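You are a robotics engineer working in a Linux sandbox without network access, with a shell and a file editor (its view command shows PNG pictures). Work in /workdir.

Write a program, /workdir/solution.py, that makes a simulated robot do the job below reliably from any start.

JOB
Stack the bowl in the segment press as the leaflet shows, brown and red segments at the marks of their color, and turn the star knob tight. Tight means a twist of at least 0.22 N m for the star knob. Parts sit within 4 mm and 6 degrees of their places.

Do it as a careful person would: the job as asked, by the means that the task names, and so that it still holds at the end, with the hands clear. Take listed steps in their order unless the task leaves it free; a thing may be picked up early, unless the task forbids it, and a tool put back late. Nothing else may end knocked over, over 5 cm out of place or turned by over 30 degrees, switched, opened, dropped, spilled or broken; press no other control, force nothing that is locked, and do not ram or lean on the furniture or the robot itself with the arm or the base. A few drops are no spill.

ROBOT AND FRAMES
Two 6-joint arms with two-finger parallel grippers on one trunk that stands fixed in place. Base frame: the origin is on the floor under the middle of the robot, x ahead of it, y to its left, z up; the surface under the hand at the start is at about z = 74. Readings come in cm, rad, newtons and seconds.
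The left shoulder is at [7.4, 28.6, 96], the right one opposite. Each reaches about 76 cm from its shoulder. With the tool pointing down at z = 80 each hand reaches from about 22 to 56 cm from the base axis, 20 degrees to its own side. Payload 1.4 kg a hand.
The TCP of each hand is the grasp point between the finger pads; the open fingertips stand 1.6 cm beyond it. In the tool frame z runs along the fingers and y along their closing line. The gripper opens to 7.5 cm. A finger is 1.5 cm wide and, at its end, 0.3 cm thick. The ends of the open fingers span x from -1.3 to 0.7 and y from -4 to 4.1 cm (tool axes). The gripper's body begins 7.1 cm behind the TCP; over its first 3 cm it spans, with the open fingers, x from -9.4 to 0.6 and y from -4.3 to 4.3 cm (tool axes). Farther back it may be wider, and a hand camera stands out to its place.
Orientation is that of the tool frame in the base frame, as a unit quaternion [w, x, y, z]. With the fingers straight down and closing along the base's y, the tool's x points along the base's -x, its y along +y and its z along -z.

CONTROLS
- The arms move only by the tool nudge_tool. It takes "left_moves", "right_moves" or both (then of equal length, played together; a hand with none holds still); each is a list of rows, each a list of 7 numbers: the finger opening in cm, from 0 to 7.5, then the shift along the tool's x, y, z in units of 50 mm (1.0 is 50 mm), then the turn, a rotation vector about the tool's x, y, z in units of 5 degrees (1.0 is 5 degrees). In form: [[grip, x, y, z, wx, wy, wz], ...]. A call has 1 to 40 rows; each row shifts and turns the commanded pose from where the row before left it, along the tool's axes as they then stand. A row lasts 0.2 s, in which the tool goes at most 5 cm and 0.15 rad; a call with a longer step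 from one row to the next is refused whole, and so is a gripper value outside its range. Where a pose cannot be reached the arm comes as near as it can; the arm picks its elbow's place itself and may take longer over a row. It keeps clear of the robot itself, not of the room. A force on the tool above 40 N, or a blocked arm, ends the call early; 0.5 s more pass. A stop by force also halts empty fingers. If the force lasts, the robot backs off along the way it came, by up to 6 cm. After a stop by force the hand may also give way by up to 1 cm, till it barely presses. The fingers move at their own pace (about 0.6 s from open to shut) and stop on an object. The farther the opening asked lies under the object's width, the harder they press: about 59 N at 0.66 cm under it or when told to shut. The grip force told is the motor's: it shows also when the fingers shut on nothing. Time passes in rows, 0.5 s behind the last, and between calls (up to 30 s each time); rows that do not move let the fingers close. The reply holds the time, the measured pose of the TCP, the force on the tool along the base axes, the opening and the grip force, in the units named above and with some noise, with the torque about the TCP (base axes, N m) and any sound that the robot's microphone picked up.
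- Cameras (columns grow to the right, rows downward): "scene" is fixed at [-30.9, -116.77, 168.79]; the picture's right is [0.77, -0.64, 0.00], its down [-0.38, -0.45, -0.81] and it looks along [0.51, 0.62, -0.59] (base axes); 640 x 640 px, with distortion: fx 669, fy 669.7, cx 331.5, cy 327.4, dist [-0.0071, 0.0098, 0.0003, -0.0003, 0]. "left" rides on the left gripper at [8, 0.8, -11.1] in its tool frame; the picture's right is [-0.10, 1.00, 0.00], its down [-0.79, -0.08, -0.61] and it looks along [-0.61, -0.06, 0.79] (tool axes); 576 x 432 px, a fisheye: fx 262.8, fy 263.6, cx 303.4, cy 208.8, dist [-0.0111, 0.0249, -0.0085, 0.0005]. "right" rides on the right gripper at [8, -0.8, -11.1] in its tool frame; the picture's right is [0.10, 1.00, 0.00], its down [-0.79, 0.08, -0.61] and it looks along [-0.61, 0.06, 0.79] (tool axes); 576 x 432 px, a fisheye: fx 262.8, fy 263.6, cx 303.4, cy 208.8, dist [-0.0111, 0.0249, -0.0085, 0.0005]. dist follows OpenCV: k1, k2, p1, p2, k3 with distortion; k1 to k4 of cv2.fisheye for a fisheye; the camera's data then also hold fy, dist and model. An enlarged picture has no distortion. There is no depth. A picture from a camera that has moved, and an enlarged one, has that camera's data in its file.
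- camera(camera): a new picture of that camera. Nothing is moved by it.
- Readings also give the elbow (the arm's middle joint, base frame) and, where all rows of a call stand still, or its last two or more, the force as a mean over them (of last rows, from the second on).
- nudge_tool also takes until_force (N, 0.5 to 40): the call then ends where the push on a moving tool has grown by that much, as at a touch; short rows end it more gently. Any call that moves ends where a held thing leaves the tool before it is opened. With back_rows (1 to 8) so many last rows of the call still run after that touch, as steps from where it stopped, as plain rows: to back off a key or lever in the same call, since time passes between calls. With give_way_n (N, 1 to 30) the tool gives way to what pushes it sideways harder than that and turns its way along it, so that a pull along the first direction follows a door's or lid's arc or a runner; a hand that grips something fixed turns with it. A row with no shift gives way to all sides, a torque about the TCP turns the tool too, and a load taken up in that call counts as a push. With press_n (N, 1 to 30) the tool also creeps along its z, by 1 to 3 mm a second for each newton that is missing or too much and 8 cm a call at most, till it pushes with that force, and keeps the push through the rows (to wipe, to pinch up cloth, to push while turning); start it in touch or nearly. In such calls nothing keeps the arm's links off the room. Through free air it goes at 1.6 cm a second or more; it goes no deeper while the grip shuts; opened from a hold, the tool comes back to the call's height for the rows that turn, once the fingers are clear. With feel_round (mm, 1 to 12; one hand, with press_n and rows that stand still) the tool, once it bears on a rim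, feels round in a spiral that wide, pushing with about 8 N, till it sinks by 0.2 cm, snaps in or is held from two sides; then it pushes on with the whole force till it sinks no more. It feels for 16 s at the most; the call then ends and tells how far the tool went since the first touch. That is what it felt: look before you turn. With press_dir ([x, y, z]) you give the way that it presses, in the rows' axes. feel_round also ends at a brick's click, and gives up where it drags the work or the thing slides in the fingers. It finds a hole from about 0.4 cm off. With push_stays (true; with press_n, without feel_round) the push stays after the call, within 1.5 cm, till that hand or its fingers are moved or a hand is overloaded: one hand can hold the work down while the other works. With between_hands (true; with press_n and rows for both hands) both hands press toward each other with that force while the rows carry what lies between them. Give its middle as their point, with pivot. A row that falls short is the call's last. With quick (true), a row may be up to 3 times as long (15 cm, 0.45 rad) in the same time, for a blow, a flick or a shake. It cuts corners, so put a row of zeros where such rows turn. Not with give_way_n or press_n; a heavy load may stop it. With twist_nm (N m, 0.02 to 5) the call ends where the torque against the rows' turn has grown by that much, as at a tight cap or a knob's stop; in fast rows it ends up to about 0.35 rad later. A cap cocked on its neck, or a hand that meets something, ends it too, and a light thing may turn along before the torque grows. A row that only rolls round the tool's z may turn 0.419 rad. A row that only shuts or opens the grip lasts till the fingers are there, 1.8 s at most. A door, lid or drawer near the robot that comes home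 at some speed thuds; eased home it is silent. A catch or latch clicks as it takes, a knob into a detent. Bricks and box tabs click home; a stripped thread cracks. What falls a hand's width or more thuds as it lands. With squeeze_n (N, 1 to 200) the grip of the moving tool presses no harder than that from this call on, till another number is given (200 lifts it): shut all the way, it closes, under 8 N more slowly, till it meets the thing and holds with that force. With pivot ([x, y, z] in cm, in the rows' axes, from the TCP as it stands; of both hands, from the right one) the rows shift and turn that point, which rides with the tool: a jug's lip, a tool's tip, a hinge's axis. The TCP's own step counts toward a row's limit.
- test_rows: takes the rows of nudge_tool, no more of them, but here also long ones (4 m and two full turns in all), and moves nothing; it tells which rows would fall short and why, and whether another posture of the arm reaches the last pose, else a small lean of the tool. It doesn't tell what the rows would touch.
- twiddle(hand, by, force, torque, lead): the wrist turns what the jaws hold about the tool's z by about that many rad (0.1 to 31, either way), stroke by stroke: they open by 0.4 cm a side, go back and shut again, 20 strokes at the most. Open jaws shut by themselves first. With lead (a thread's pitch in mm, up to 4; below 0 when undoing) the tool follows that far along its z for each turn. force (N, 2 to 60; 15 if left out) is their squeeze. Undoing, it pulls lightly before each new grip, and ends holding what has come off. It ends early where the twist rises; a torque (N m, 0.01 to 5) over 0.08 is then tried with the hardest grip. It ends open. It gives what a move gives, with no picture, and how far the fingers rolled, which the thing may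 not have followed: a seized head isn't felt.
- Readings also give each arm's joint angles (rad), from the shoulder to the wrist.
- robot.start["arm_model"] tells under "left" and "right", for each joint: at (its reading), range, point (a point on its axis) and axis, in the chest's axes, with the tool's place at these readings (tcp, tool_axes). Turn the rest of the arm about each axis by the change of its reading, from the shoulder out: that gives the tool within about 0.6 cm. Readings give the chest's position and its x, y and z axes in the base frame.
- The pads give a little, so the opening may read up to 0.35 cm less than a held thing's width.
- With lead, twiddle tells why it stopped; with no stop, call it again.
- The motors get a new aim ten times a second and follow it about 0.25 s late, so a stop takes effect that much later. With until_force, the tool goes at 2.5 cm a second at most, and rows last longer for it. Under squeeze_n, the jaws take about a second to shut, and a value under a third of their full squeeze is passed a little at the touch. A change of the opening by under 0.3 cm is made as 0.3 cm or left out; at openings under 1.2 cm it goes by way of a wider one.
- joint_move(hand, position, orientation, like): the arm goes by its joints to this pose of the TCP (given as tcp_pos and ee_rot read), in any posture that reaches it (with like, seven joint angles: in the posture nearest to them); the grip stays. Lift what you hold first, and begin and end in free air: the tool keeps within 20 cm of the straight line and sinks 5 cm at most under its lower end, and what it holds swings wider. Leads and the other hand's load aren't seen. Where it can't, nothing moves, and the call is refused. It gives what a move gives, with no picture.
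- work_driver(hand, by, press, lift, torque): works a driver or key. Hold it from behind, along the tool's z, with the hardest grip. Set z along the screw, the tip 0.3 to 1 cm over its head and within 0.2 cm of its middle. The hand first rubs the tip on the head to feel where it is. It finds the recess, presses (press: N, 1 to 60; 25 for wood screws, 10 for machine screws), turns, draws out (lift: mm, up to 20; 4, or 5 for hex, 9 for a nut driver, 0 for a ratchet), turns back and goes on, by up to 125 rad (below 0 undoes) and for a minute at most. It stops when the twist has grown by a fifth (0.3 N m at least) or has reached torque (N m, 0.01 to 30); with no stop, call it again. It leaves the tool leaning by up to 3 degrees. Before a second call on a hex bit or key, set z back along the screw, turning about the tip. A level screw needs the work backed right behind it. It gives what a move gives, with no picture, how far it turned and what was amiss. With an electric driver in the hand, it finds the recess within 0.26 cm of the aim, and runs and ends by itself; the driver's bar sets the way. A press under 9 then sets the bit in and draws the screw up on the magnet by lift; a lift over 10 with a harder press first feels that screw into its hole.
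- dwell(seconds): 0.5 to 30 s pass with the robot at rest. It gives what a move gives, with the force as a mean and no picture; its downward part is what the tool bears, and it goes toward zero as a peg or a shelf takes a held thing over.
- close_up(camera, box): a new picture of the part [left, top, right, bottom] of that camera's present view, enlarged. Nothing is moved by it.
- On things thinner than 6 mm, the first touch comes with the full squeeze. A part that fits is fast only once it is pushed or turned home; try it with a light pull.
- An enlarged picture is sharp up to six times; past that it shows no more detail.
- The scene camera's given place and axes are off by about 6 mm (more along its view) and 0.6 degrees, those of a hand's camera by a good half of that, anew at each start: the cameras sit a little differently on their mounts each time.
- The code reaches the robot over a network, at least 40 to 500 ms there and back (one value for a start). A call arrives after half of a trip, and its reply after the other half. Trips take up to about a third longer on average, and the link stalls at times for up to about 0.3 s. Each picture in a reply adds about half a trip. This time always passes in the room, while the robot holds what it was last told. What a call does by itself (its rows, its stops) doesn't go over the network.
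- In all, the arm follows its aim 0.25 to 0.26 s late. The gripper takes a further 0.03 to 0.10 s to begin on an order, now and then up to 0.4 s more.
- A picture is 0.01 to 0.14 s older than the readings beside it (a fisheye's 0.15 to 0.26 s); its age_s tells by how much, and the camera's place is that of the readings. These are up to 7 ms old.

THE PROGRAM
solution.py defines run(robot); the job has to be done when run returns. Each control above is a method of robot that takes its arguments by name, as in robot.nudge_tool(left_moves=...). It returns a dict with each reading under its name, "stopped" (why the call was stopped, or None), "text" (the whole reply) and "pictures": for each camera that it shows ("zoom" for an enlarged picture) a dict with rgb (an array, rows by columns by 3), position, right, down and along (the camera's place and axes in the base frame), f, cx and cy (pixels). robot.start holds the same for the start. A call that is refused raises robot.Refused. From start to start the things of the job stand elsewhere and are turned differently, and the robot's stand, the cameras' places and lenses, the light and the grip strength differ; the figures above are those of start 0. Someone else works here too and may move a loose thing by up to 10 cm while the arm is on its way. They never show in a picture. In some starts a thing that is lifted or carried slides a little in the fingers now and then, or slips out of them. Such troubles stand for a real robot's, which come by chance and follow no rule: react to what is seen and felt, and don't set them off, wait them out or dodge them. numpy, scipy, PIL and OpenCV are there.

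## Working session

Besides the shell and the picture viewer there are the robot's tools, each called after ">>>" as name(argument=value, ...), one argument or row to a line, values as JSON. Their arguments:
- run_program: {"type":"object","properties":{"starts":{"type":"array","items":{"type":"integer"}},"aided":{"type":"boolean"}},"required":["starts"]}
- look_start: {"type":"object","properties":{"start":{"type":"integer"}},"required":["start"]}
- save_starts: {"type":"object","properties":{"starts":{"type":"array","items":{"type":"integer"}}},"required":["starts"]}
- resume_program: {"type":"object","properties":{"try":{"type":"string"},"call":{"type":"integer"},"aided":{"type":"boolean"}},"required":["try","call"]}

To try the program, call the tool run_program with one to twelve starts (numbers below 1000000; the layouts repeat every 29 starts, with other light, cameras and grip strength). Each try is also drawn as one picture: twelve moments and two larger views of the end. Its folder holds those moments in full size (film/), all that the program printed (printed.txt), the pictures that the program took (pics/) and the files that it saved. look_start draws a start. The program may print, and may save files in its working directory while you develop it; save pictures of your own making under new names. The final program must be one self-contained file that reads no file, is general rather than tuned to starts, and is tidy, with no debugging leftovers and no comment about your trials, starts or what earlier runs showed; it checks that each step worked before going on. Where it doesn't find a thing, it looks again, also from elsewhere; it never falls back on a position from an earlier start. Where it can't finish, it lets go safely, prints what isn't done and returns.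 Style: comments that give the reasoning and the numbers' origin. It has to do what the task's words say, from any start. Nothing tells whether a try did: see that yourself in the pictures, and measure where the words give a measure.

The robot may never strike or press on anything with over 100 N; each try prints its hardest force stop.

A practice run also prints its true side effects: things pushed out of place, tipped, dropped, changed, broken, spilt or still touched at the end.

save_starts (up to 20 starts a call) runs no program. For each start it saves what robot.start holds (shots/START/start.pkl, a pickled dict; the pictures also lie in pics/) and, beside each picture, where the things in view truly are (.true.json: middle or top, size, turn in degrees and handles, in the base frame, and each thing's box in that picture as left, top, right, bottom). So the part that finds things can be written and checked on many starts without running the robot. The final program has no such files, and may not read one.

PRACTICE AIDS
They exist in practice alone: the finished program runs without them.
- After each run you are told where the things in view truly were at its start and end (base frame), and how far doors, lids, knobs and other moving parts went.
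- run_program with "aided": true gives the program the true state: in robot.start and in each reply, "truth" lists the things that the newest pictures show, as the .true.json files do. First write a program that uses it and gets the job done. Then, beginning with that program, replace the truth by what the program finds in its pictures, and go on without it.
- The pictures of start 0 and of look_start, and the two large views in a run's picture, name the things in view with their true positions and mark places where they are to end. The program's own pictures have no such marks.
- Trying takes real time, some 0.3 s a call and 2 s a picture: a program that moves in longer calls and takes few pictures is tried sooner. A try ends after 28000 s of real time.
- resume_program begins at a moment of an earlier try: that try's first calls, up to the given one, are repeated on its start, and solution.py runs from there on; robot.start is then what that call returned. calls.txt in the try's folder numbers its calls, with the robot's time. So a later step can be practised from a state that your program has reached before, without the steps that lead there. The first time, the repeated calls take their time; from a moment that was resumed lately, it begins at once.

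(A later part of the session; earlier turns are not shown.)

```bash
cd /workdir/dev; wc -l src/*; cat src/60_plan*
```

```text
    96 src/10_geometry.py
   126 src/20_shapes.py
   259 src/30_view.py
    94 src/35_press.py
   126 src/37_parts.py
   307 src/38_find.py
   104 src/40_chain.py
    39 src/45_hand.py
   293 src/50_arm.py
   157 src/55_room.py
   218 src/60_plan.py
   306 src/70_sight.py
   473 src/80_job.py
  2598 total
# ---------------------------------------------------------------------------------------------
# Planning grips. A part may have to be put down on its way, to be turned over or to change hands.
# ---------------------------------------------------------------------------------------------
ANGLES = 72  # directions from which the fingers come, round the closing line
CARRY_COST = 10


class Seat:
    """A place in the press. A part arrives at the height arrival over it, and is last aimed at the height gate."""

    def __init__(self, kind, bottom, radius=0.0, angle=0.0, rim=ROD_TOP):
        self.kind, self.thing = kind, None
        self.spurned = []  # the tool's poses in attempts that failed
        self.pose = spin(Z * angle) @ shift([radius, 0, bottom + kind.half])
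        self.gate = rim - bottom + 0.35
        self.play = 0.15 if kind in RINGS else 0.05
        self.arrival = HOVER if radius else ROD_TOP - bottom + 1.6


@functools.lru_cache(maxsize=None)
def grips_of(kind, pinch):
    """The tool's poses in the part's frame by way round and angle, and whether only the pads touch it there."""
    point, closing = np.array(pinch.point), np.array(pinch.closing)
    first = unit(np.cross(closing, np.cross(-Z if abs(closing[2]) < 0.9 else X, closing)))
    grips, fair = np.zeros((2, ANGLES, 4, 4)), np.zeros((2, ANGLES), bool)
    for side, angle in np.ndindex(2, ANGLES):
        y, z = closing * (1 - 2 * side), turn(closing * angle * 2 * np.pi / ANGLES) @ first
        grips[side, angle] = grip = pose(np.array([np.cross(y, z), y, z]).T, point + (pinch.depth - TIP) * z)
        fair[side, angle] = all(apart((hand(pinch.width + wider, "left"), grip), (kind.solids, FIXED), 1) > 0.05
                                for wider in (0.3, 1.8))
    return grips, fair


def skewed(pinch):
    """Pinches that meet the faces 13 degrees askew. They hold well enough to bring a part to a better place."""
    closing = np.array(pinch.closing)
    across = np.cross(closing, Z if abs(closing[2]) < 0.9 else X)
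    return [pinch._replace(closing=tuple(turn(13 * DEG * axis) @ closing), width=pinch.width + 0.4, cost=pinch.cost + 6)
            for axis in (across, -across, np.cross(across, closing), np.cross(closing, across))]


def approach(kind, T, tool):
    """The shift from a grip to where the fingers are clear of the part: upward, but along the pads."""
    way = unit(Z - tool[2, 1] * tool[:3, 1])
    top = (carry(T, kind.shape.corners) @ way).max()
    return way * max(HOVER, top - carry(tool, Z * TIP) @ way + 2.0)


def posture_costs(arms, tools, lift, floor):
    """What speaks against each tool pose, for each arm: lean, and joints near their ends there or a lift higher."""
    costs = np.full((len(arms), *tools.shape[:-2]), np.inf, np.float32)
    extremes = np.array([[-0.47, 0, TIP], [0.62, 0, TIP], [-9.4, 0, -5.5], [9.8, 0, -11], [8.2, 0, -9.3]])
    lowest = (tools[..., 2, :3] @ extremes.T).min(-1) + tools[..., 2, 3]
    fair = (tools[..., 2, 2] < -np.cos(63 * DEG)) & (lowest > floor + 0.1)
    low = tools[fair]
    lean = np.arccos(np.minimum(-low[:, 2, 2], 1))
    for arm, cost in zip(arms, costs):
        if len(low) and np.linalg.norm(low[:, :2, 3] - arm.foot[:2], axis=1).min() < 74:
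            leeway = arm.leeway(arm.joints_for(np.array([low, shift(Z * lift) @ low]))).min(0)
            strain = 2.5 * (lean / (30 * DEG)) ** 2 + 4 * np.maximum(1 - leeway / 0.25, 0)
            cost[fair] = np.where(leeway > 0.06, strain, np.inf)
    return costs


def hook_for(room, arm, ring):
    """A tool pose with the shut fingertips in a ring's hole, the deeper the better, and a free pull toward the arm.

    A ring that leans on the board's edge comes level as it is drawn up, so the pull then sinks.
    """
    kind, centre, obstacles = ring.kind, ring.pose[:3, 3], room.obstacles(ring)
    outward, axis = np.arctan2(*(centre - arm.foot)[1::-1]), ring.pose[:3, 2] / ring.pose[2, 2]
    rim = centre[2] + kind.half + axis @ polar(0.7 * kind.radius, outward)  # the top of the near wall

    def is_free(pull):
        return room.ground.level(centre + 1.5 * pull) < rim - kind.half and all(
            apart((kind.solids, shift(share * pull) @ ring.pose), body, 1) > 0.5
            for share in (0.3, 0.65, 1) for body in room.bodies(ring))

    def is_clear(tool, way, bodies):
        joints = arm.joints_for(np.array([shift(share * way) @ tool for share in np.linspace(0, 1, 5)]))
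        return arm.leeway(joints).min() > 0.05 and all(room.clearance(arm, q, 0, bodies, 0.3) >= 0.3 for q in joints)

    pulls = list(filter(is_free, (-polar(9, outward + swing * DEG) for swing in (0, 20, -20, 40, -40))))
    for depth, lean, roll, beyond, pull in itertools.product(
            (1.3, 1.0, 0.7), range(30, 61, 3), (90, -90, 45, -45, 0), np.arange(-3, 2.1, 0.5), pulls):
        R = turn(Z * outward) @ turn(-Y * lean * DEG) @ turn(Z * roll * DEG) @ DOWN
        tool = pose(R, centre * [1, 1, 0] - beyond * unit(pull) + Z * (rim - depth) - R @ (TIP * Z))
        way = pull + Z * min(room.ground.level(centre + pull) + 0.9 + depth - rim, 0)
        if is_clear(tool, Z * HOVER, [ring.body] + obstacles) and is_clear(tool, way, obstacles):
            return tool, way
    return None, None


class Plan:
    """The first carry on the cheapest way of a thing to one of some seats; its cost is infinite if there is none.

    Places are where it lies, the seats, and rests on free spots. Postures are costed for all of them at once; the
    slower test for collisions is made only along the way that seems best, until a way passes.
    effort 0 allows one carry only, 1 detours, 2 also skewed pinches and less room round the fingers, and 3 the
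    pinches that give a poor hold.
    held is the plan by which the thing has been picked up already; with aside, it has to be put down first.
    """

    def __init__(self, room, thing, seats, effort, held=None, aside=False):
        self.room, self.thing, self.seats, self.effort, kind = room, thing, seats, effort, thing.kind
        self.obstacles, self.first = room.obstacles(thing), 1 + len(seats)
        self.pinches = [pinch for pinch in kind.pinches if pinch.cost < 10 or effort == 3]
        self.pinches += [other for pinch in self.pinches for other in skewed(pinch) if effort > 1 and pinch.cost < 6]
        if held:
            self.pinches.append(held.pinch._replace(point=tuple(carry(held.grip, Z * (TIP - held.pinch.depth))),
                                                    closing=tuple(held.grip[:3, 1])))
        grips, fair = map(np.array, zip(*(grips_of(kind, pinch) for pinch in self.pinches)))
        self.grips = kind.symmetries @ grips[:, :, :, None]
        stands = [shift(spot) @ T for spot in room.free_spots(thing, 13 if effort == 1 else 8)
                  for T in orientations(kind, False, kind.stands)[::1 + (kind.folds == 1)]] if effort else []
        self.places = np.array([thing.pose] + [room.press @ seat.pose for seat in seats] + stands)
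        lifts = [room.lift(thing)] + [seat.arrival for seat in seats] + [HOVER] * len(stands)
        costs = np.stack([posture_costs(room.arms, T @ self.grips, lift, BOARD if number else TABLE)
                          for number, (T, lift) in enumerate(zip(self.places, lifts))], 1)
        if kind in (SPIDER, DISC, WASHER):  # a leaning hand cocks them on the rod, and its camera misses the press
            costs[:, 1:self.first] *= 4
        fair[-1] |= bool(held)
        costs += np.where(fair, np.array([pinch.cost / 2 for pinch in self.pinches])[:, None, None], np.inf)[..., None]
        for end in (thing.pose, room.press):  # short carries are better
            lengths = np.linalg.norm((self.places - end)[self.first:, :2, 3], axis=1)
            costs[:, self.first:].T[...] += 0.02 * lengths[:, None]
        unfit = [pinch.cost >= 6 for pinch in self.pinches]  # for going into the press
        costs[:, 1:self.first, unfit[:-1] + [aside] if held else unfit] = np.inf
        for place, spurned in enumerate([thing.spurned] + [seat.spurned for seat in seats]):
            tools = self.places[place] @ self.grips
            for T in spurned:
                alike = tools[..., :3, 1] @ T[:3, 1]
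                costs[:, place, ((alike if place else np.abs(alike)) > 0.9) & (tools[..., :3, 2] @ T[:3, 2] > 0.9)] += 5
        if kind is KNOB:  # it is turned in the grip in which it arrives
            costs[:, 1:self.first, self.grips[..., 2, 2] > -0.995] = np.inf
        passed = set()
        if held:
            angle = int((grips[-1, 0, :, :3, 2] @ held.grip[:3, 2]).argmax())
            station = room.arms.index(held.arm), 0, len(self.pinches) - 1, 0, angle, 0
            costs[:, 0], costs[:, 1:self.first, -1, :, np.arange(ANGLES) != angle] = np.inf, np.inf
            costs[station] = 0
            passed.add(station)
        self.cost = np.inf
        self.choose(costs, passed)

    def choose(self, costs, passed):
        least = costs.min(-1)
        for _ in range(150):
            cost, stations = self.cheapest(least)
            stations = [(*station, int(costs[station].argmin())) for station in stations]
            doubtful = [station for station in stations if station not in passed]
            for arm, place, pinch, side, angle, symmetry in doubtful:
                # Neighbours of a grip that fails are likely to be tried next, so they are tested right away.
                for step in sorted(range(-4, 5), key=abs):
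                    station = arm, place, pinch, side, (angle + step) % ANGLES, symmetry
                    if station not in passed and costs[station] < np.inf:
                        if self.fits(station):
                            passed.add(station)
                            break
                        costs[station] = np.inf
                        least[station[:-1]] = costs[station[:-1]].min()
            if all(station in passed for station in stations):
                break
        if stations and all(station in passed for station in stations):
            pick, put = stations[:2]
            self.stations = stations  # dev
            self.cost, self.arm, self.pinch = cost, self.room.arms[pick[0]], self.pinches[pick[2]]
            self.grip, self.seat = self.grips[pick[2:]], self.seat_at(put[1])
            self.tool = self.places[put[1]] @ self.grips[put[2:]]  # where the part is to be let go
            self.target = self.tool @ inverse(self.grip)

    def cheapest(self, least):
        """The least total cost, and the stations on that way: (arm, place, pinch, way round, angle)."""
        first, slack = self.first, self.thing.kind.slack * ANGLES // 360
        tilts = np.arange(-slack, slack + 1)
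        puts = least.copy()
        for tilt in tilts:
            np.minimum(puts[:, first:], np.roll(least[:, first:], -tilt, -1) + 0.4 * abs(int(tilt)), puts[:, first:])
        to_go = np.full(len(self.places), np.inf, np.float32)
        for _ in range(4 if len(self.places) > first else 1):
            to_go[0], to_go[1:first] = np.inf, 0
            onward = puts + to_go[:, None, None, None]
            totals = least + onward.min(1, keepdims=True)
            to_go = CARRY_COST + totals.min((0, 2, 3, 4))
        place, stations = 0, []
        while to_go[0] < np.inf and not 0 < place < first:
            arm, pinch, side, angle = map(int, np.unravel_index(totals[:, place].argmin(), totals[:, place].shape))
            stations.append((arm, place, pinch, side, angle))
            place = int(onward[arm, :, pinch, side, angle].argmin())
            if place >= first:
                angles = (angle + tilts) % ANGLES
                angle = int(angles[(least[arm, place, pinch, side, angles] + 0.4 * np.abs(tilts)).argmin()])
            stations.append((arm, place, pinch, side, angle))
        return float(to_go[0]), stations

    def seat_at(self, place):
        return self.seats[place - 1] if 0 < place < self.first else None

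    def fits(self, station):
        arm, place, pinch = station[:3]
        return self.is_clear(self.room.arms[arm], self.places[place], self.grips[station[2:]],
                             self.pinches[pinch].width, self.seat_at(place))

    def spare(self, seat=None):
        """How much wider than the part the fingers open, and how far they keep from other things."""
        return (0.7, 0.08) if seat or self.effort > 1 else (1.8, 0.27)

    def is_clear(self, arm, T, grip, width, seat=None):
        """Whether the open hand can come to a grip of the part at T, and leave it."""
        tool, (wider, margin) = T @ grip, self.spare(seat)
        away = Z * seat.arrival if seat else approach(self.thing.kind, T, tool)
        guard = 1.6 if seat and self.effort < 2 else 0.6  # feeling for a seat takes room
        for share in np.linspace(0, 1, int(norm(away) / 2) + 1):
            q, need = arm.joints_for(shift(share * away) @ tool), margin + 0.02 * share * norm(away)
            if arm.leeway(q) < 0.04 or \
                    self.room.clearance(arm, q, width + wider, self.obstacles, 1, None, need, guard) < need:
                return False
        return True
```

```bash
cd /workdir/dev; cat src/80_job*
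```

```text
# ---------------------------------------------------------------------------------------------
# The job: carrying the parts to their seats in the leaflet's order, and turning the knob.
# ---------------------------------------------------------------------------------------------
SQUEEZE = 50  # N; at half of that, a segment that touches a rim turns between the pads
ROLL = 1.85  # the wrist rolls by 2.06 either way
KNOB_GRIP = pose(DOWN, 1.45 * Z)  # the fingertips reach to the underside of the lobes


def leaflet():
    """The seats, step by step. Heights add up from the parts' own; a ring meets the spider's step at its rim.

    The knob's seat is where it stands on the start of the thread.
    """
    pockets = [Seat(kind, FLOOR, 6.69, angle, DIVIDER_TOP)
               for kind, angle in zip([PADAUK, MAPLE, WALNUT, MAPLE] * 3, POCKETS)]
    rings = [[Seat(kind, 4.8 + 1.9 * level, rim=5.75 + 1.93 * level)] for level, kind in enumerate(RINGS)]
    return [pockets[::2], pockets[1::2], [Seat(SPIDER, 3.3, angle=60 * DEG)], *rings,
            [Seat(DISC, 10.6)], [Seat(WASHER, 13.6)], [Seat(KNOB, 15.6)]]


class Slipped(Exception):
    """The part has left the fingers."""


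class Job(Lookout):
    def __init__(self, robot):
        super().__init__(robot)
        self.steps, self.tight = leaflet(), False

    def open_seats(self):
        """The empty seats of the first step that is not done."""
        return next(filter(None, ([seat for seat in step if seat.thing is None] for step in self.steps)), [])

    def work(self):
        for _ in range(100):  # 19 parts, some of which are carried twice or need a second attempt
            if self.open_seats():
                self.carry(self.choose(self.open_seats()))
            elif self.tighten(self.steps[-1][0]):
                return
        raise Stuck("too many attempts failed")

    def finish(self):
        """Put down what is still held, and take the hands away."""
        for arm in self.arms:
            if arm.load:
                self.set_aside(arm.load)
        for arm in self.arms:
            self.travel(arm, self.overhead(arm, 55 * DEG))

    def undone(self):
        missing = collections.Counter(seat.kind.name for step in self.steps for seat in step if seat.thing is None)
        return [f"{count} x {name} not in the press" for name, count in missing.items()] + \
            ["the star knob is not tight"] * (not self.tight)

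    # ----- Choosing and taking a part -----

    def choose(self, seats):
        """The cheapest carry that serves these seats. If there is none, the parts are looked at anew."""
        room = self.room
        wanted = [t for t in room.things if t.seat is None and any(seat.kind is t.kind for seat in seats)]
        for attempt in range(4):
            for thing in room.things:
                if attempt and thing in wanted and not thing.lost:
                    self.review(thing)
                if thing.lost and (thing in wanted or thing.pose is not None) and (attempt or not thing.hunted):
                    self.hunt(thing, attempt > 1)
                    thing.hunted = thing.lost
            plan = self.best_plan([thing for thing in wanted if not thing.lost], seats)
            if plan:
                return plan
            if wanted[0].kind in RINGS and not wanted[0].lost:
                self.draw_nearer(wanted[0])
        raise Stuck(f"no way was found to bring a {wanted[0].kind.name} to the press")

    def best_plan(self, things, seats):
        """A part that lies loose on the press goes first; parts that have given trouble go last."""
        def distance(thing):
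            return norm((thing.pose - self.room.press)[:2, 3])

        things, plans = [thing for thing in things if distance(thing) < 9.5] or things, []
        for effort in range(4):
            for thing in sorted(things, key=lambda thing: distance(thing) + 20 * thing.failures):
                plans.append(Plan(self.room, thing, self.seats_for(thing, seats), effort))
                if effort and plans[-1].cost < np.inf:
                    break
            best = min(plans, key=lambda plan: plan.cost + 3 * plan.thing.failures, default=None)
            if best and best.cost < (np.inf if effort else 1.7 * CARRY_COST):
                return best
        return None

    def seats_for(self, thing, seats):
        loose = [t.body for t in self.room.things if t.seat is None and not t.lost and t is not thing]
        return [seat for seat in seats if seat.kind is thing.kind
                and all(apart((seat.kind.solids, self.room.press @ seat.pose), body, 0.1) > -0.1 for body in loose)]

    def draw_nearer(self, ring):
        """Hook a ring that lies too far off to be gripped, and draw it over the board toward the arm."""
        arm = self.nearest_arm(ring.pose[:3, 3])
        if norm((ring.pose[:3, 3] - arm.foot)[:2]) < 55:  # then distance is not what hinders
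            return
        tool, pull = hook_for(self.room, arm, ring)
        if tool is not None and self.travel(arm, arm.joints_for(shift(Z * HOVER) @ tool)):
            self.observe(arm, arm.look_round(), ring)
            tool, pull = hook_for(self.room, arm, ring)
            say("HOOK", tool is not None and tool[:3, 3], tool is not None and tool[:3, 2], pull)  # dev
        if tool is not None and not ring.lost and self.travel(arm, arm.joints_for(shift(Z * HOVER) @ tool)):
            if not arm.glide(tool, 0.25, free=False) and not arm.glide(shift(pull) @ tool, 0.15, free=False):
                ring.pose = shift(pull - unit(pull)) @ ring.pose  # the fingers meet its wall after about 1 cm
            arm.glide(shift(Z * HOVER) @ arm.tool)

    def carry(self, plan):
        arm, thing = plan.arm, plan.thing
        try:
            if self.pick(plan):
                self.deliver(plan)
        except Slipped:
            thing.pose, thing.lost, arm.load = arm.tool @ inverse(plan.grip), True, None
            arm.set_grip(plan.pinch.width + plan.spare(plan.seat)[0])
            arm.glide(shift(Z * 2) @ arm.tool)

    def pick(self, plan):
        """Take the thing as planned and lift it. Returns whether the fingers closed on it."""
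        arm, thing, kind, width = plan.arm, plan.thing, plan.thing.kind, plan.pinch.width
        thing.failures += 1
        thing.spurned.append(thing.pose @ plan.grip)
        arm.grip = width + plan.spare()[0]
        for _ in range(3):
            expected = thing.pose @ plan.grip
            if not self.travel(arm, arm.joints_for(shift(approach(kind, thing.pose, expected)) @ expected)):
                return False
            self.observe(arm, arm.look_round(), thing)
            plan.obstacles, tool = self.room.obstacles(thing), thing.pose @ plan.grip
            miss = gap(expected, tool)
            if thing.lost or norm(miss[3:]) > 0.3 or not plan.is_clear(arm, thing.pose, plan.grip, width):
                thing.failures -= 0.7
                if not thing.lost:  # else the next attempt is to look from another side
                    thing.spurned.pop()
                return False
            if norm(miss[:3]) < 1.2:
                break
        away, lift = approach(kind, thing.pose, tool), self.room.lift(thing)
        stopped = arm.glide(shift(2.5 * unit(away)) @ tool, still=0, free=False) or arm.glide(shift(0.25 * Z) @ tool)
        if not stopped:
            arm.settle(tool, 0.12)
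            grip = inverse(thing.pose) @ arm.tool
            # Closing centres the part.
            plan.grip = grip @ shift(Y * carry(inverse(grip) @ plan.grip, Z * TIP)[1])
            arm.set_grip(0.0, squeeze_n=SQUEEZE)
        if stopped or not self.holds(plan):
            arm.set_grip(width + plan.spare()[0])
            arm.glide(shift(away) @ arm.tool)
            return False
        arm.load, grip, level = plan, plan.grip, thing.pose[2, 3] - kind.drop(thing.pose)
        arm.glide(shift(Z * lift) @ arm.tool, free=lift == HOVER)
        _, fit = self.inspect(plan, -1)
        slid = norm(carry(plan.grip - grip, Z * (TIP - 0.5)))  # at the middle of the pads
        if (fit.match < 0.3 or slid > 1.3) and thing.failures < 3:  # it might fall on the way
            self.put_down(plan, level)
        return arm.load is not None

    def holds(self, plan):
        return max(plan.pinch.width - 0.9, 0.2) < plan.arm.opening < plan.pinch.width + 0.7

    def inspect(self, plan, doubt):
        """Make sure that the part is still held, and see how. Returns the picture and the fit."""
        if plan.arm.interrupted:
            plan.arm.set_grip(0.0)
        if not self.holds(plan):
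            raise Slipped
        view = plan.arm.look_round()
        return view, self.see_held(view, plan, doubt)

    # ----- Carrying it, and putting it down on the board -----

    def deliver(self, plan):
        """Bring the held part to where it is to go. If the grip will not do for that, plan anew with it."""
        arm, aside, sought = plan.arm, False, False
        for _ in range(7):
            tool, plan.obstacles = self.release_pose(plan), self.room.obstacles(plan.thing)
            # A part that sits crooked between the pads will not stay so.
            aside |= bool(plan.seat) and abs(abs(plan.grip[2, 1]) - abs(plan.pinch.closing[2])) > 0.15
            if aside or not plan.is_clear(arm, tool @ inverse(plan.grip), plan.grip, plan.pinch.width, plan.seat):
                if not self.replan(plan, aside):
                    break
                tool = self.release_pose(plan)
            above = shift(Z * (plan.seat.arrival if plan.seat else HOVER)) @ tool
            q = arm.joints_for(above)
            arrived = self.travel(arm, q if arm.leeway(q) > 0.03 else arm.nearest(above, arm.joints))
            if arrived and plan.seat and not sought and self.see_press(arm, arm.look_round(), plan.thing) is None:
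                sought, aside = True, False
                self.seek_press()
            elif arrived and (self.insert(plan) if plan.seat else self.lay_down(plan)):
                return
            else:
                aside = not arm.interrupted
            self.inspect(plan, -1)
        self.set_aside(plan)

    def release_pose(self, plan):
        """The tool's pose for letting go, with the grip as it truly is."""
        kind = plan.thing.kind
        if plan.seat:
            return kind.like(self.room.press @ plan.seat.pose, plan.tool @ inverse(plan.grip)) @ plan.grip
        T = plan.target
        return shift(Z * (BOARD + kind.drop(T) - T[2, 3])) @ kind.like(T, plan.tool @ inverse(plan.grip)) @ plan.grip

    def replan(self, plan, aside):
        seats = self.seats_for(plan.thing, self.open_seats())
        for effort in range(3):
            other = Plan(self.room, plan.thing, seats, effort, plan, aside)
            if other.cost < np.inf:
                plan.seat, plan.tool, plan.target, plan.effort = other.seat, other.tool, other.target, effort
                return True
        return False

    def let_go(self, plan, away):
        """Open as widely as there is room for, since the hand sways by some mm as it starts to rise, and leave."""
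        arm, bodies = plan.arm, self.room.bodies()

        def closeness(opening):
            return sum(np.exp(-4 * apart((hand(opening, arm.side), arm.tool), body, 1.5)) for body in bodies)

        arm.load = None
        arm.set_grip(min(np.minimum(plan.pinch.width + np.array([0.7, 1.3, 1.9, 2.5]), 7.5), key=closeness))
        arm.glide(shift(away) @ arm.tool, free=False)

    def lay_down(self, plan):
        arm, thing, kind = plan.arm, plan.thing, plan.thing.kind
        self.observe(arm, self.inspect(plan, 0.05)[0], held=thing)
        arm.glide(shift(Z * (BOARD + kind.drop(thing.pose) - thing.pose[2, 3])) @ arm.tool, 0.25, free=False)
        T = arm.tool @ inverse(plan.grip)
        R = turn_onto(T[:3, :3] @ kind.nearest_rest(T)[0], -Z) @ T[:3, :3]
        T = pose(R, [*T[:2, 3], BOARD + kind.drop(R)])
        self.let_go(plan, approach(kind, T, arm.tool))
        thing.pose, thing.failures, thing.spurned = T, min(thing.failures, 0.5), []
        self.observe(arm, arm.look_round(), thing)
        return True

    def set_aside(self, plan):
        """Put the part on a free spot, tilted as it is or with the fingers straight down; failing that, where it is.

        If the fingers reach beyond it, it is let go a little above the board.
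        """
        arm, thing, kind, air = plan.arm, plan.thing, plan.thing.kind, 0
        plan.obstacles = self.room.obstacles(thing)
        for height, spot, R, yaw in itertools.product((0, 0.6, 1.5), self.room.free_spots(thing),
                                                      (arm.tool[:3, :3], DOWN), POCKETS):
            T = pose(turn(Z * yaw) @ R @ plan.grip[:3, :3].T, spot)
            T = shift(Z * (kind.drop(T) + height)) @ T
            if plan.is_clear(arm, T, plan.grip, plan.pinch.width) and \
                    self.travel(arm, arm.joints_for(shift(Z * HOVER) @ T @ plan.grip)):
                air = height
                break
        self.put_down(plan, BOARD + air)

    def put_down(self, plan, level):
        """Lower the part as it hangs until it touches or reaches that level, and let go. It is looked for anew."""
        arm, thing = plan.arm, plan.thing
        T = arm.tool @ inverse(plan.grip)
        arm.glide(shift(Z * (level + thing.kind.drop(T) - T[2, 3])) @ arm.tool, 0.2, free=False, until_force=25)
        thing.pose = arm.tool @ inverse(plan.grip)
        self.let_go(plan, Z * HOVER)
        thing.lost = True

    # ----- Putting it into the press -----

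    def sight(self, plan, doubt=0.25):
        """From one picture: the grip, and the pose that the part is to have in its seat."""
        arm, thing = plan.arm, plan.thing
        press = self.see_press(arm, self.inspect(plan, doubt)[0], thing)
        thing.pose = arm.tool @ inverse(plan.grip)
        return thing.kind.like((self.room.press if press is None else press) @ plan.seat.pose, thing.pose)

    def steer(self, plan, goal, **options):
        """A small move of the held part toward a pose, judged at the middle of its underside."""
        point = carry(plan.arm.tool @ inverse(plan.grip), -Z * plan.thing.kind.half)
        return plan.arm.correct(goal @ plan.grip, point=point, **options)

    def miss(self, plan, goal):
        """The step that would bring the middle of the held part's underside to where a pose has it."""
        below = shift(-Z * plan.thing.kind.half)
        return gap(plan.arm.tool @ inverse(plan.grip) @ below, goal @ below)

    def height(self, plan, target):
        return (inverse(target) @ plan.arm.tool @ inverse(plan.grip))[2, 3]

    def line_up(self, plan, target):
        """Come down to the gate in short steps, so that most joints keep their way while errors are taken out."""
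        up = plan.seat.gate
        plan.arm.glide(shift(Z * (up + 1.0)) @ target @ plan.grip)
        for height in (0.6, 0.25, 0, 0, 0, 0, None):
            target = self.sight(plan)
            miss = self.miss(plan, target @ shift(Z * up))
            say("gate", miss * MM)  # dev
            if height is None or norm(miss[:2]) < plan.seat.play and norm(miss[3:]) < 0.03 and miss[2] > -0.45:
                break
            if not self.steer(plan, target @ shift(Z * (up + height))) and not height:
                break
        return target

    def enter(self, plan, target):
        """Go down past the rim. Returns the seat's pose as seen anew, and whether the part went in.

        The arm presses with 15 N for each cm that it is held back, so it is led by half a cm at the most.
        Friction keeps a part that stands on the rim from sliding in; it is lifted by 3 mm and set down again.
        """
        arm, end, stalls = plan.arm, max(plan.seat.gate - 1.3, 0), 0
        while self.height(plan, target) > end + 0.12:
            before = self.height(plan, target)
            self.steer(plan, target @ shift(Z * max(before - 0.5, end - 0.08)), pace=0.12, free=False)
            say("  step", self.miss(plan, target @ shift(Z * end)) * MM, plan.arm.force)  # dev
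            if self.height(plan, target) > before - 0.1:
                stalls, target = stalls + 1, self.sight(plan)
                miss = self.miss(plan, target)
                say("  stall", miss * MM)  # dev
                if stalls == 4 or norm(miss[3:]) > 0.1 or -miss[2] < end + 0.25:
                    break
                arm.glide(shift([*miss[:2], 0.3]) @ arm.tool, 0.2, free=False)
                target = self.sight(plan)
        target = self.sight(plan)
        say("down", self.miss(plan, target @ shift(Z * end)) * MM)  # dev
        return target, self.height(plan, target) < end + (0.45 if end else 0.25)

    def sink(self, plan, target):
        """Lower the part from the rim into its seat, as far as it goes. Returns the seat's pose as last seen.

        Pushed from one side, a bore locks on the rod, and the arm would shove the loose press. So the steps are
        short at first, and once 3.5 cm of the rod guide the part, the grip is eased so that it can right itself.
        """
        arm, stalls = plan.arm, 0
        while stalls < 3 and self.height(plan, target) > 0.15:
            before = self.height(plan, target)
            depth = plan.seat.gate - before
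            step = min(0.4 + 0.4 * depth, 2.2, before - 0.5) if before > 1 else before + 0.08
            arm.glide(shift(Z * (before - step)) @ target @ plan.grip, 0.2, free=False,
                      squeeze_n=15 if depth > 3.5 else SQUEEZE)
            if plan.seat.gate > 1.3:  # dev
                say("  sink", self.miss(plan, target) * MM, arm.force, arm.squeeze)  # dev
            if before - self.height(plan, target) < max(0.15, 0.3 * step):
                if before < 0.6:
                    break
                arm.follow([arm.joints], free=False)  # takes the load off
                stalls, target = stalls + 1, self.sight(plan, 0.05)
        return target

    def insert(self, plan):
        """Put the held part into its seat and let go. Returns False if it is still held, over the seat."""
        arm, thing, kind, seat = plan.arm, plan.thing, plan.thing.kind, plan.seat
        if (arm.tool @ inverse(plan.grip))[2, 2] < 0:  # either side will do, but heights count along the part's z
            plan.grip = spin(X * np.pi) @ plan.grip
        for attempt in range(5):
            if kind is KNOB:  # once it is on the thread, turning it back would turn the press
                self.wind(arm, plan.grip, seat.pose[2, 3] + seat.arrival, 30 * DEG - ROLL, 1)
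            target, entered = self.enter(plan, self.line_up(plan, self.sight(plan, 0.03 - 0.1 * attempt)))
            if entered and (kind is not KNOB or self.start_thread(plan)):
                break
            arm.glide(shift(Z * (seat.arrival - self.height(plan, target))) @ arm.tool)
        else:
            seat.spurned.append(arm.tool)
            return False
        if kind is KNOB:
            self.let_go(plan, 0 * Z)
            thing.seat, seat.thing = inverse(self.room.press) @ thing.pose, thing
            return True
        target = self.sink(plan, target)
        if seat.gate > 1.3:  # on a long way down, the part may have slid between the pads
            target = self.sight(plan)
            say("seat", gap(thing.pose, target) * MM, arm.force)  # dev
        self.let_go(plan, Z * max(HOVER, approach(kind, target, arm.tool)[2]))
        thing.pose = target
        self.confirm(arm, thing, seat)
        return True

    def confirm(self, arm, thing, seat):
        """Count a part as seated if a picture shows it well within the 4 mm and 6 degrees allowed."""
        point, share = thing.pose[:3, 3], 0.8 if thing.failures < 2 else 0.92
        for _ in itertools.chain([None], self.visit(arm, point, 20, 3)):
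            view = arm.look_round()
            press = self.see_press(arm, view)
            if press is None:
                self.seek_press()
                thing.pose = thing.kind.like(self.room.press @ seat.pose, thing.pose)
                continue
            fit, miss = self.sits(view, press, thing, seat)
            say("LEFT", thing.kind.name, miss * MM, fit.match, fit.count)  # dev
            notefit("left", view, thing.kind.name, fit)  # dev
            if fit.match > 0.5 and norm(miss[:3]) < share * 0.4 and norm(miss[3:]) < share * 6 * DEG:
                thing.seat, seat.thing = thing.kind.like(seat.pose, inverse(self.room.press) @ fit.pose), thing
                return
            if fit.match > 0.7:  # plainly askew, so it is to be picked up again
                thing.pose = fit.pose
                return
        thing.lost = True

    # ----- The star knob -----

    def roll(self, arm):
        """How far the hand is rolled clockwise from the way in which its arm points at the press."""
        return wrap(np.arctan2(*(self.room.press[:3, 3] - arm.foot)[1::-1]) - yaw_of(arm.tool[:3, :3] @ DOWN))

    def wind(self, arm, grip, height, roll, pace, **options):
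        """Take the hand round the rod to that roll, as if it held the knob with its middle at that height."""
        yaw, angle = yaw_of(arm.tool @ inverse(grip)), roll - self.roll(arm)
        place = self.room.press[:3, 3] + Z * height
        return arm.trace([pose(turn(Z * (yaw - part)), place) @ grip
                          for part in np.linspace(0, angle, int(abs(angle) / 0.15) + 2)[1:]], pace, **options)

    def start_thread(self, plan):
        """Turn the held knob forward under a light push. Returns whether it is then seen or felt to be on the rod."""
        arm = plan.arm
        self.wind(arm, plan.grip, plan.seat.pose[2, 3] - 0.15, ROLL, 0.6, free=False, twist_nm=0.2)
        miss = self.miss(plan, self.sight(plan))
        say("thread", miss * MM)  # dev
        if norm(miss[:2]) < 0.17 and miss[2] > -0.15:
            return True
        before = arm.tool
        arm.glide(shift(Z * 0.8) @ before, 0.15, free=False)  # a pull of 12 N at the most
        say("pull", gap(before, arm.tool) * MM)  # dev
        return arm.tool[2, 3] < before[2, 3] + 0.4

    def tighten(self, seat):
        """Run the knob down in light, quick strokes, and tighten it in a firm, slow one. Returns whether it is tight.

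        Stops on torque leave out the joints' friction, so one at 0.35 N m is safely over the 0.22 asked for.
        """
        thing, press = seat.thing, self.room.press
        arm = min(self.arms, key=lambda arm: norm(arm.foot - press[:3, 3]))
        height, snug = seat.pose[2, 3] - 0.4, False  # half way down the thread's free length
        tool = pose(turn(Z * np.arctan2(*(press[:3, 3] - arm.foot)[1::-1])), press[:3, 3] + Z * height) @ KNOB_GRIP
        arm.set_grip(6.2)
        if norm((arm.tool - tool)[:3, 3]) > 1.5:
            if not self.travel(arm, arm.nearest(shift(Z * 3.5) @ tool, self.overhead(arm, 0))) or arm.glide(tool):
                return False
        for _ in range(24):
            self.wind(arm, KNOB_GRIP, height, -0.8 if snug else 30 * DEG - ROLL, 1)
            # With two lobes on each pad, it neither turns as they close nor rolls out from between them.
            if self.see_knob(arm, thing):
                askew = wrap(yaw_of(arm.tool) - yaw_of(thing.pose), 60 * DEG)
                self.wind(arm, KNOB_GRIP, height, self.roll(arm) + askew, 0.5)
            self.wind(arm, KNOB_GRIP, height, self.roll(arm), 0.3)
            arm.set_grip(0.0, squeeze_n=40 if snug else 12)
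            if not 2.6 < arm.opening < 5.2:
                thing.lost, thing.seat, seat.thing = True, None, None
            elif snug:
                roll = self.roll(arm) + 0.45
                stopped = self.wind(arm, KNOB_GRIP, height - 0.1, roll, 0.09, free=False, twist_nm=0.35)
                self.tight, snug = "torque" in (stopped or ""), False
            else:
                snug = bool(self.wind(arm, KNOB_GRIP, height - 0.1, ROLL, 0.7, free=False, twist_nm=0.15))
            say("stroke", thing.seat is not None and thing.seat[:3, 3] * 10, snug, self.tight, arm.opening)  # dev
            arm.set_grip(6.2)
            if self.tight or thing.lost:
                break
        arm.glide(shift(Z * 3.5) @ arm.tool, free=False)
        if self.tight and self.see_knob(arm, thing) and thing.seat[2, 3] > height:
            self.tight = False
            raise Stuck("the star knob has jammed before it reached the washer")
        say("knob at", thing.seat is not None and thing.seat[:3, 3] * 10)  # dev
        return self.tight


def run(robot):
    job = Job(robot)
    try:
        try:
            job.prepare()
            job.work()
        finally:
            job.finish()
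    except (Stuck, robot.Refused, np.linalg.LinAlgError) as reason:
        print("Stopped:", reason)
    for item in job.undone():
        print("Not done:", item)
```

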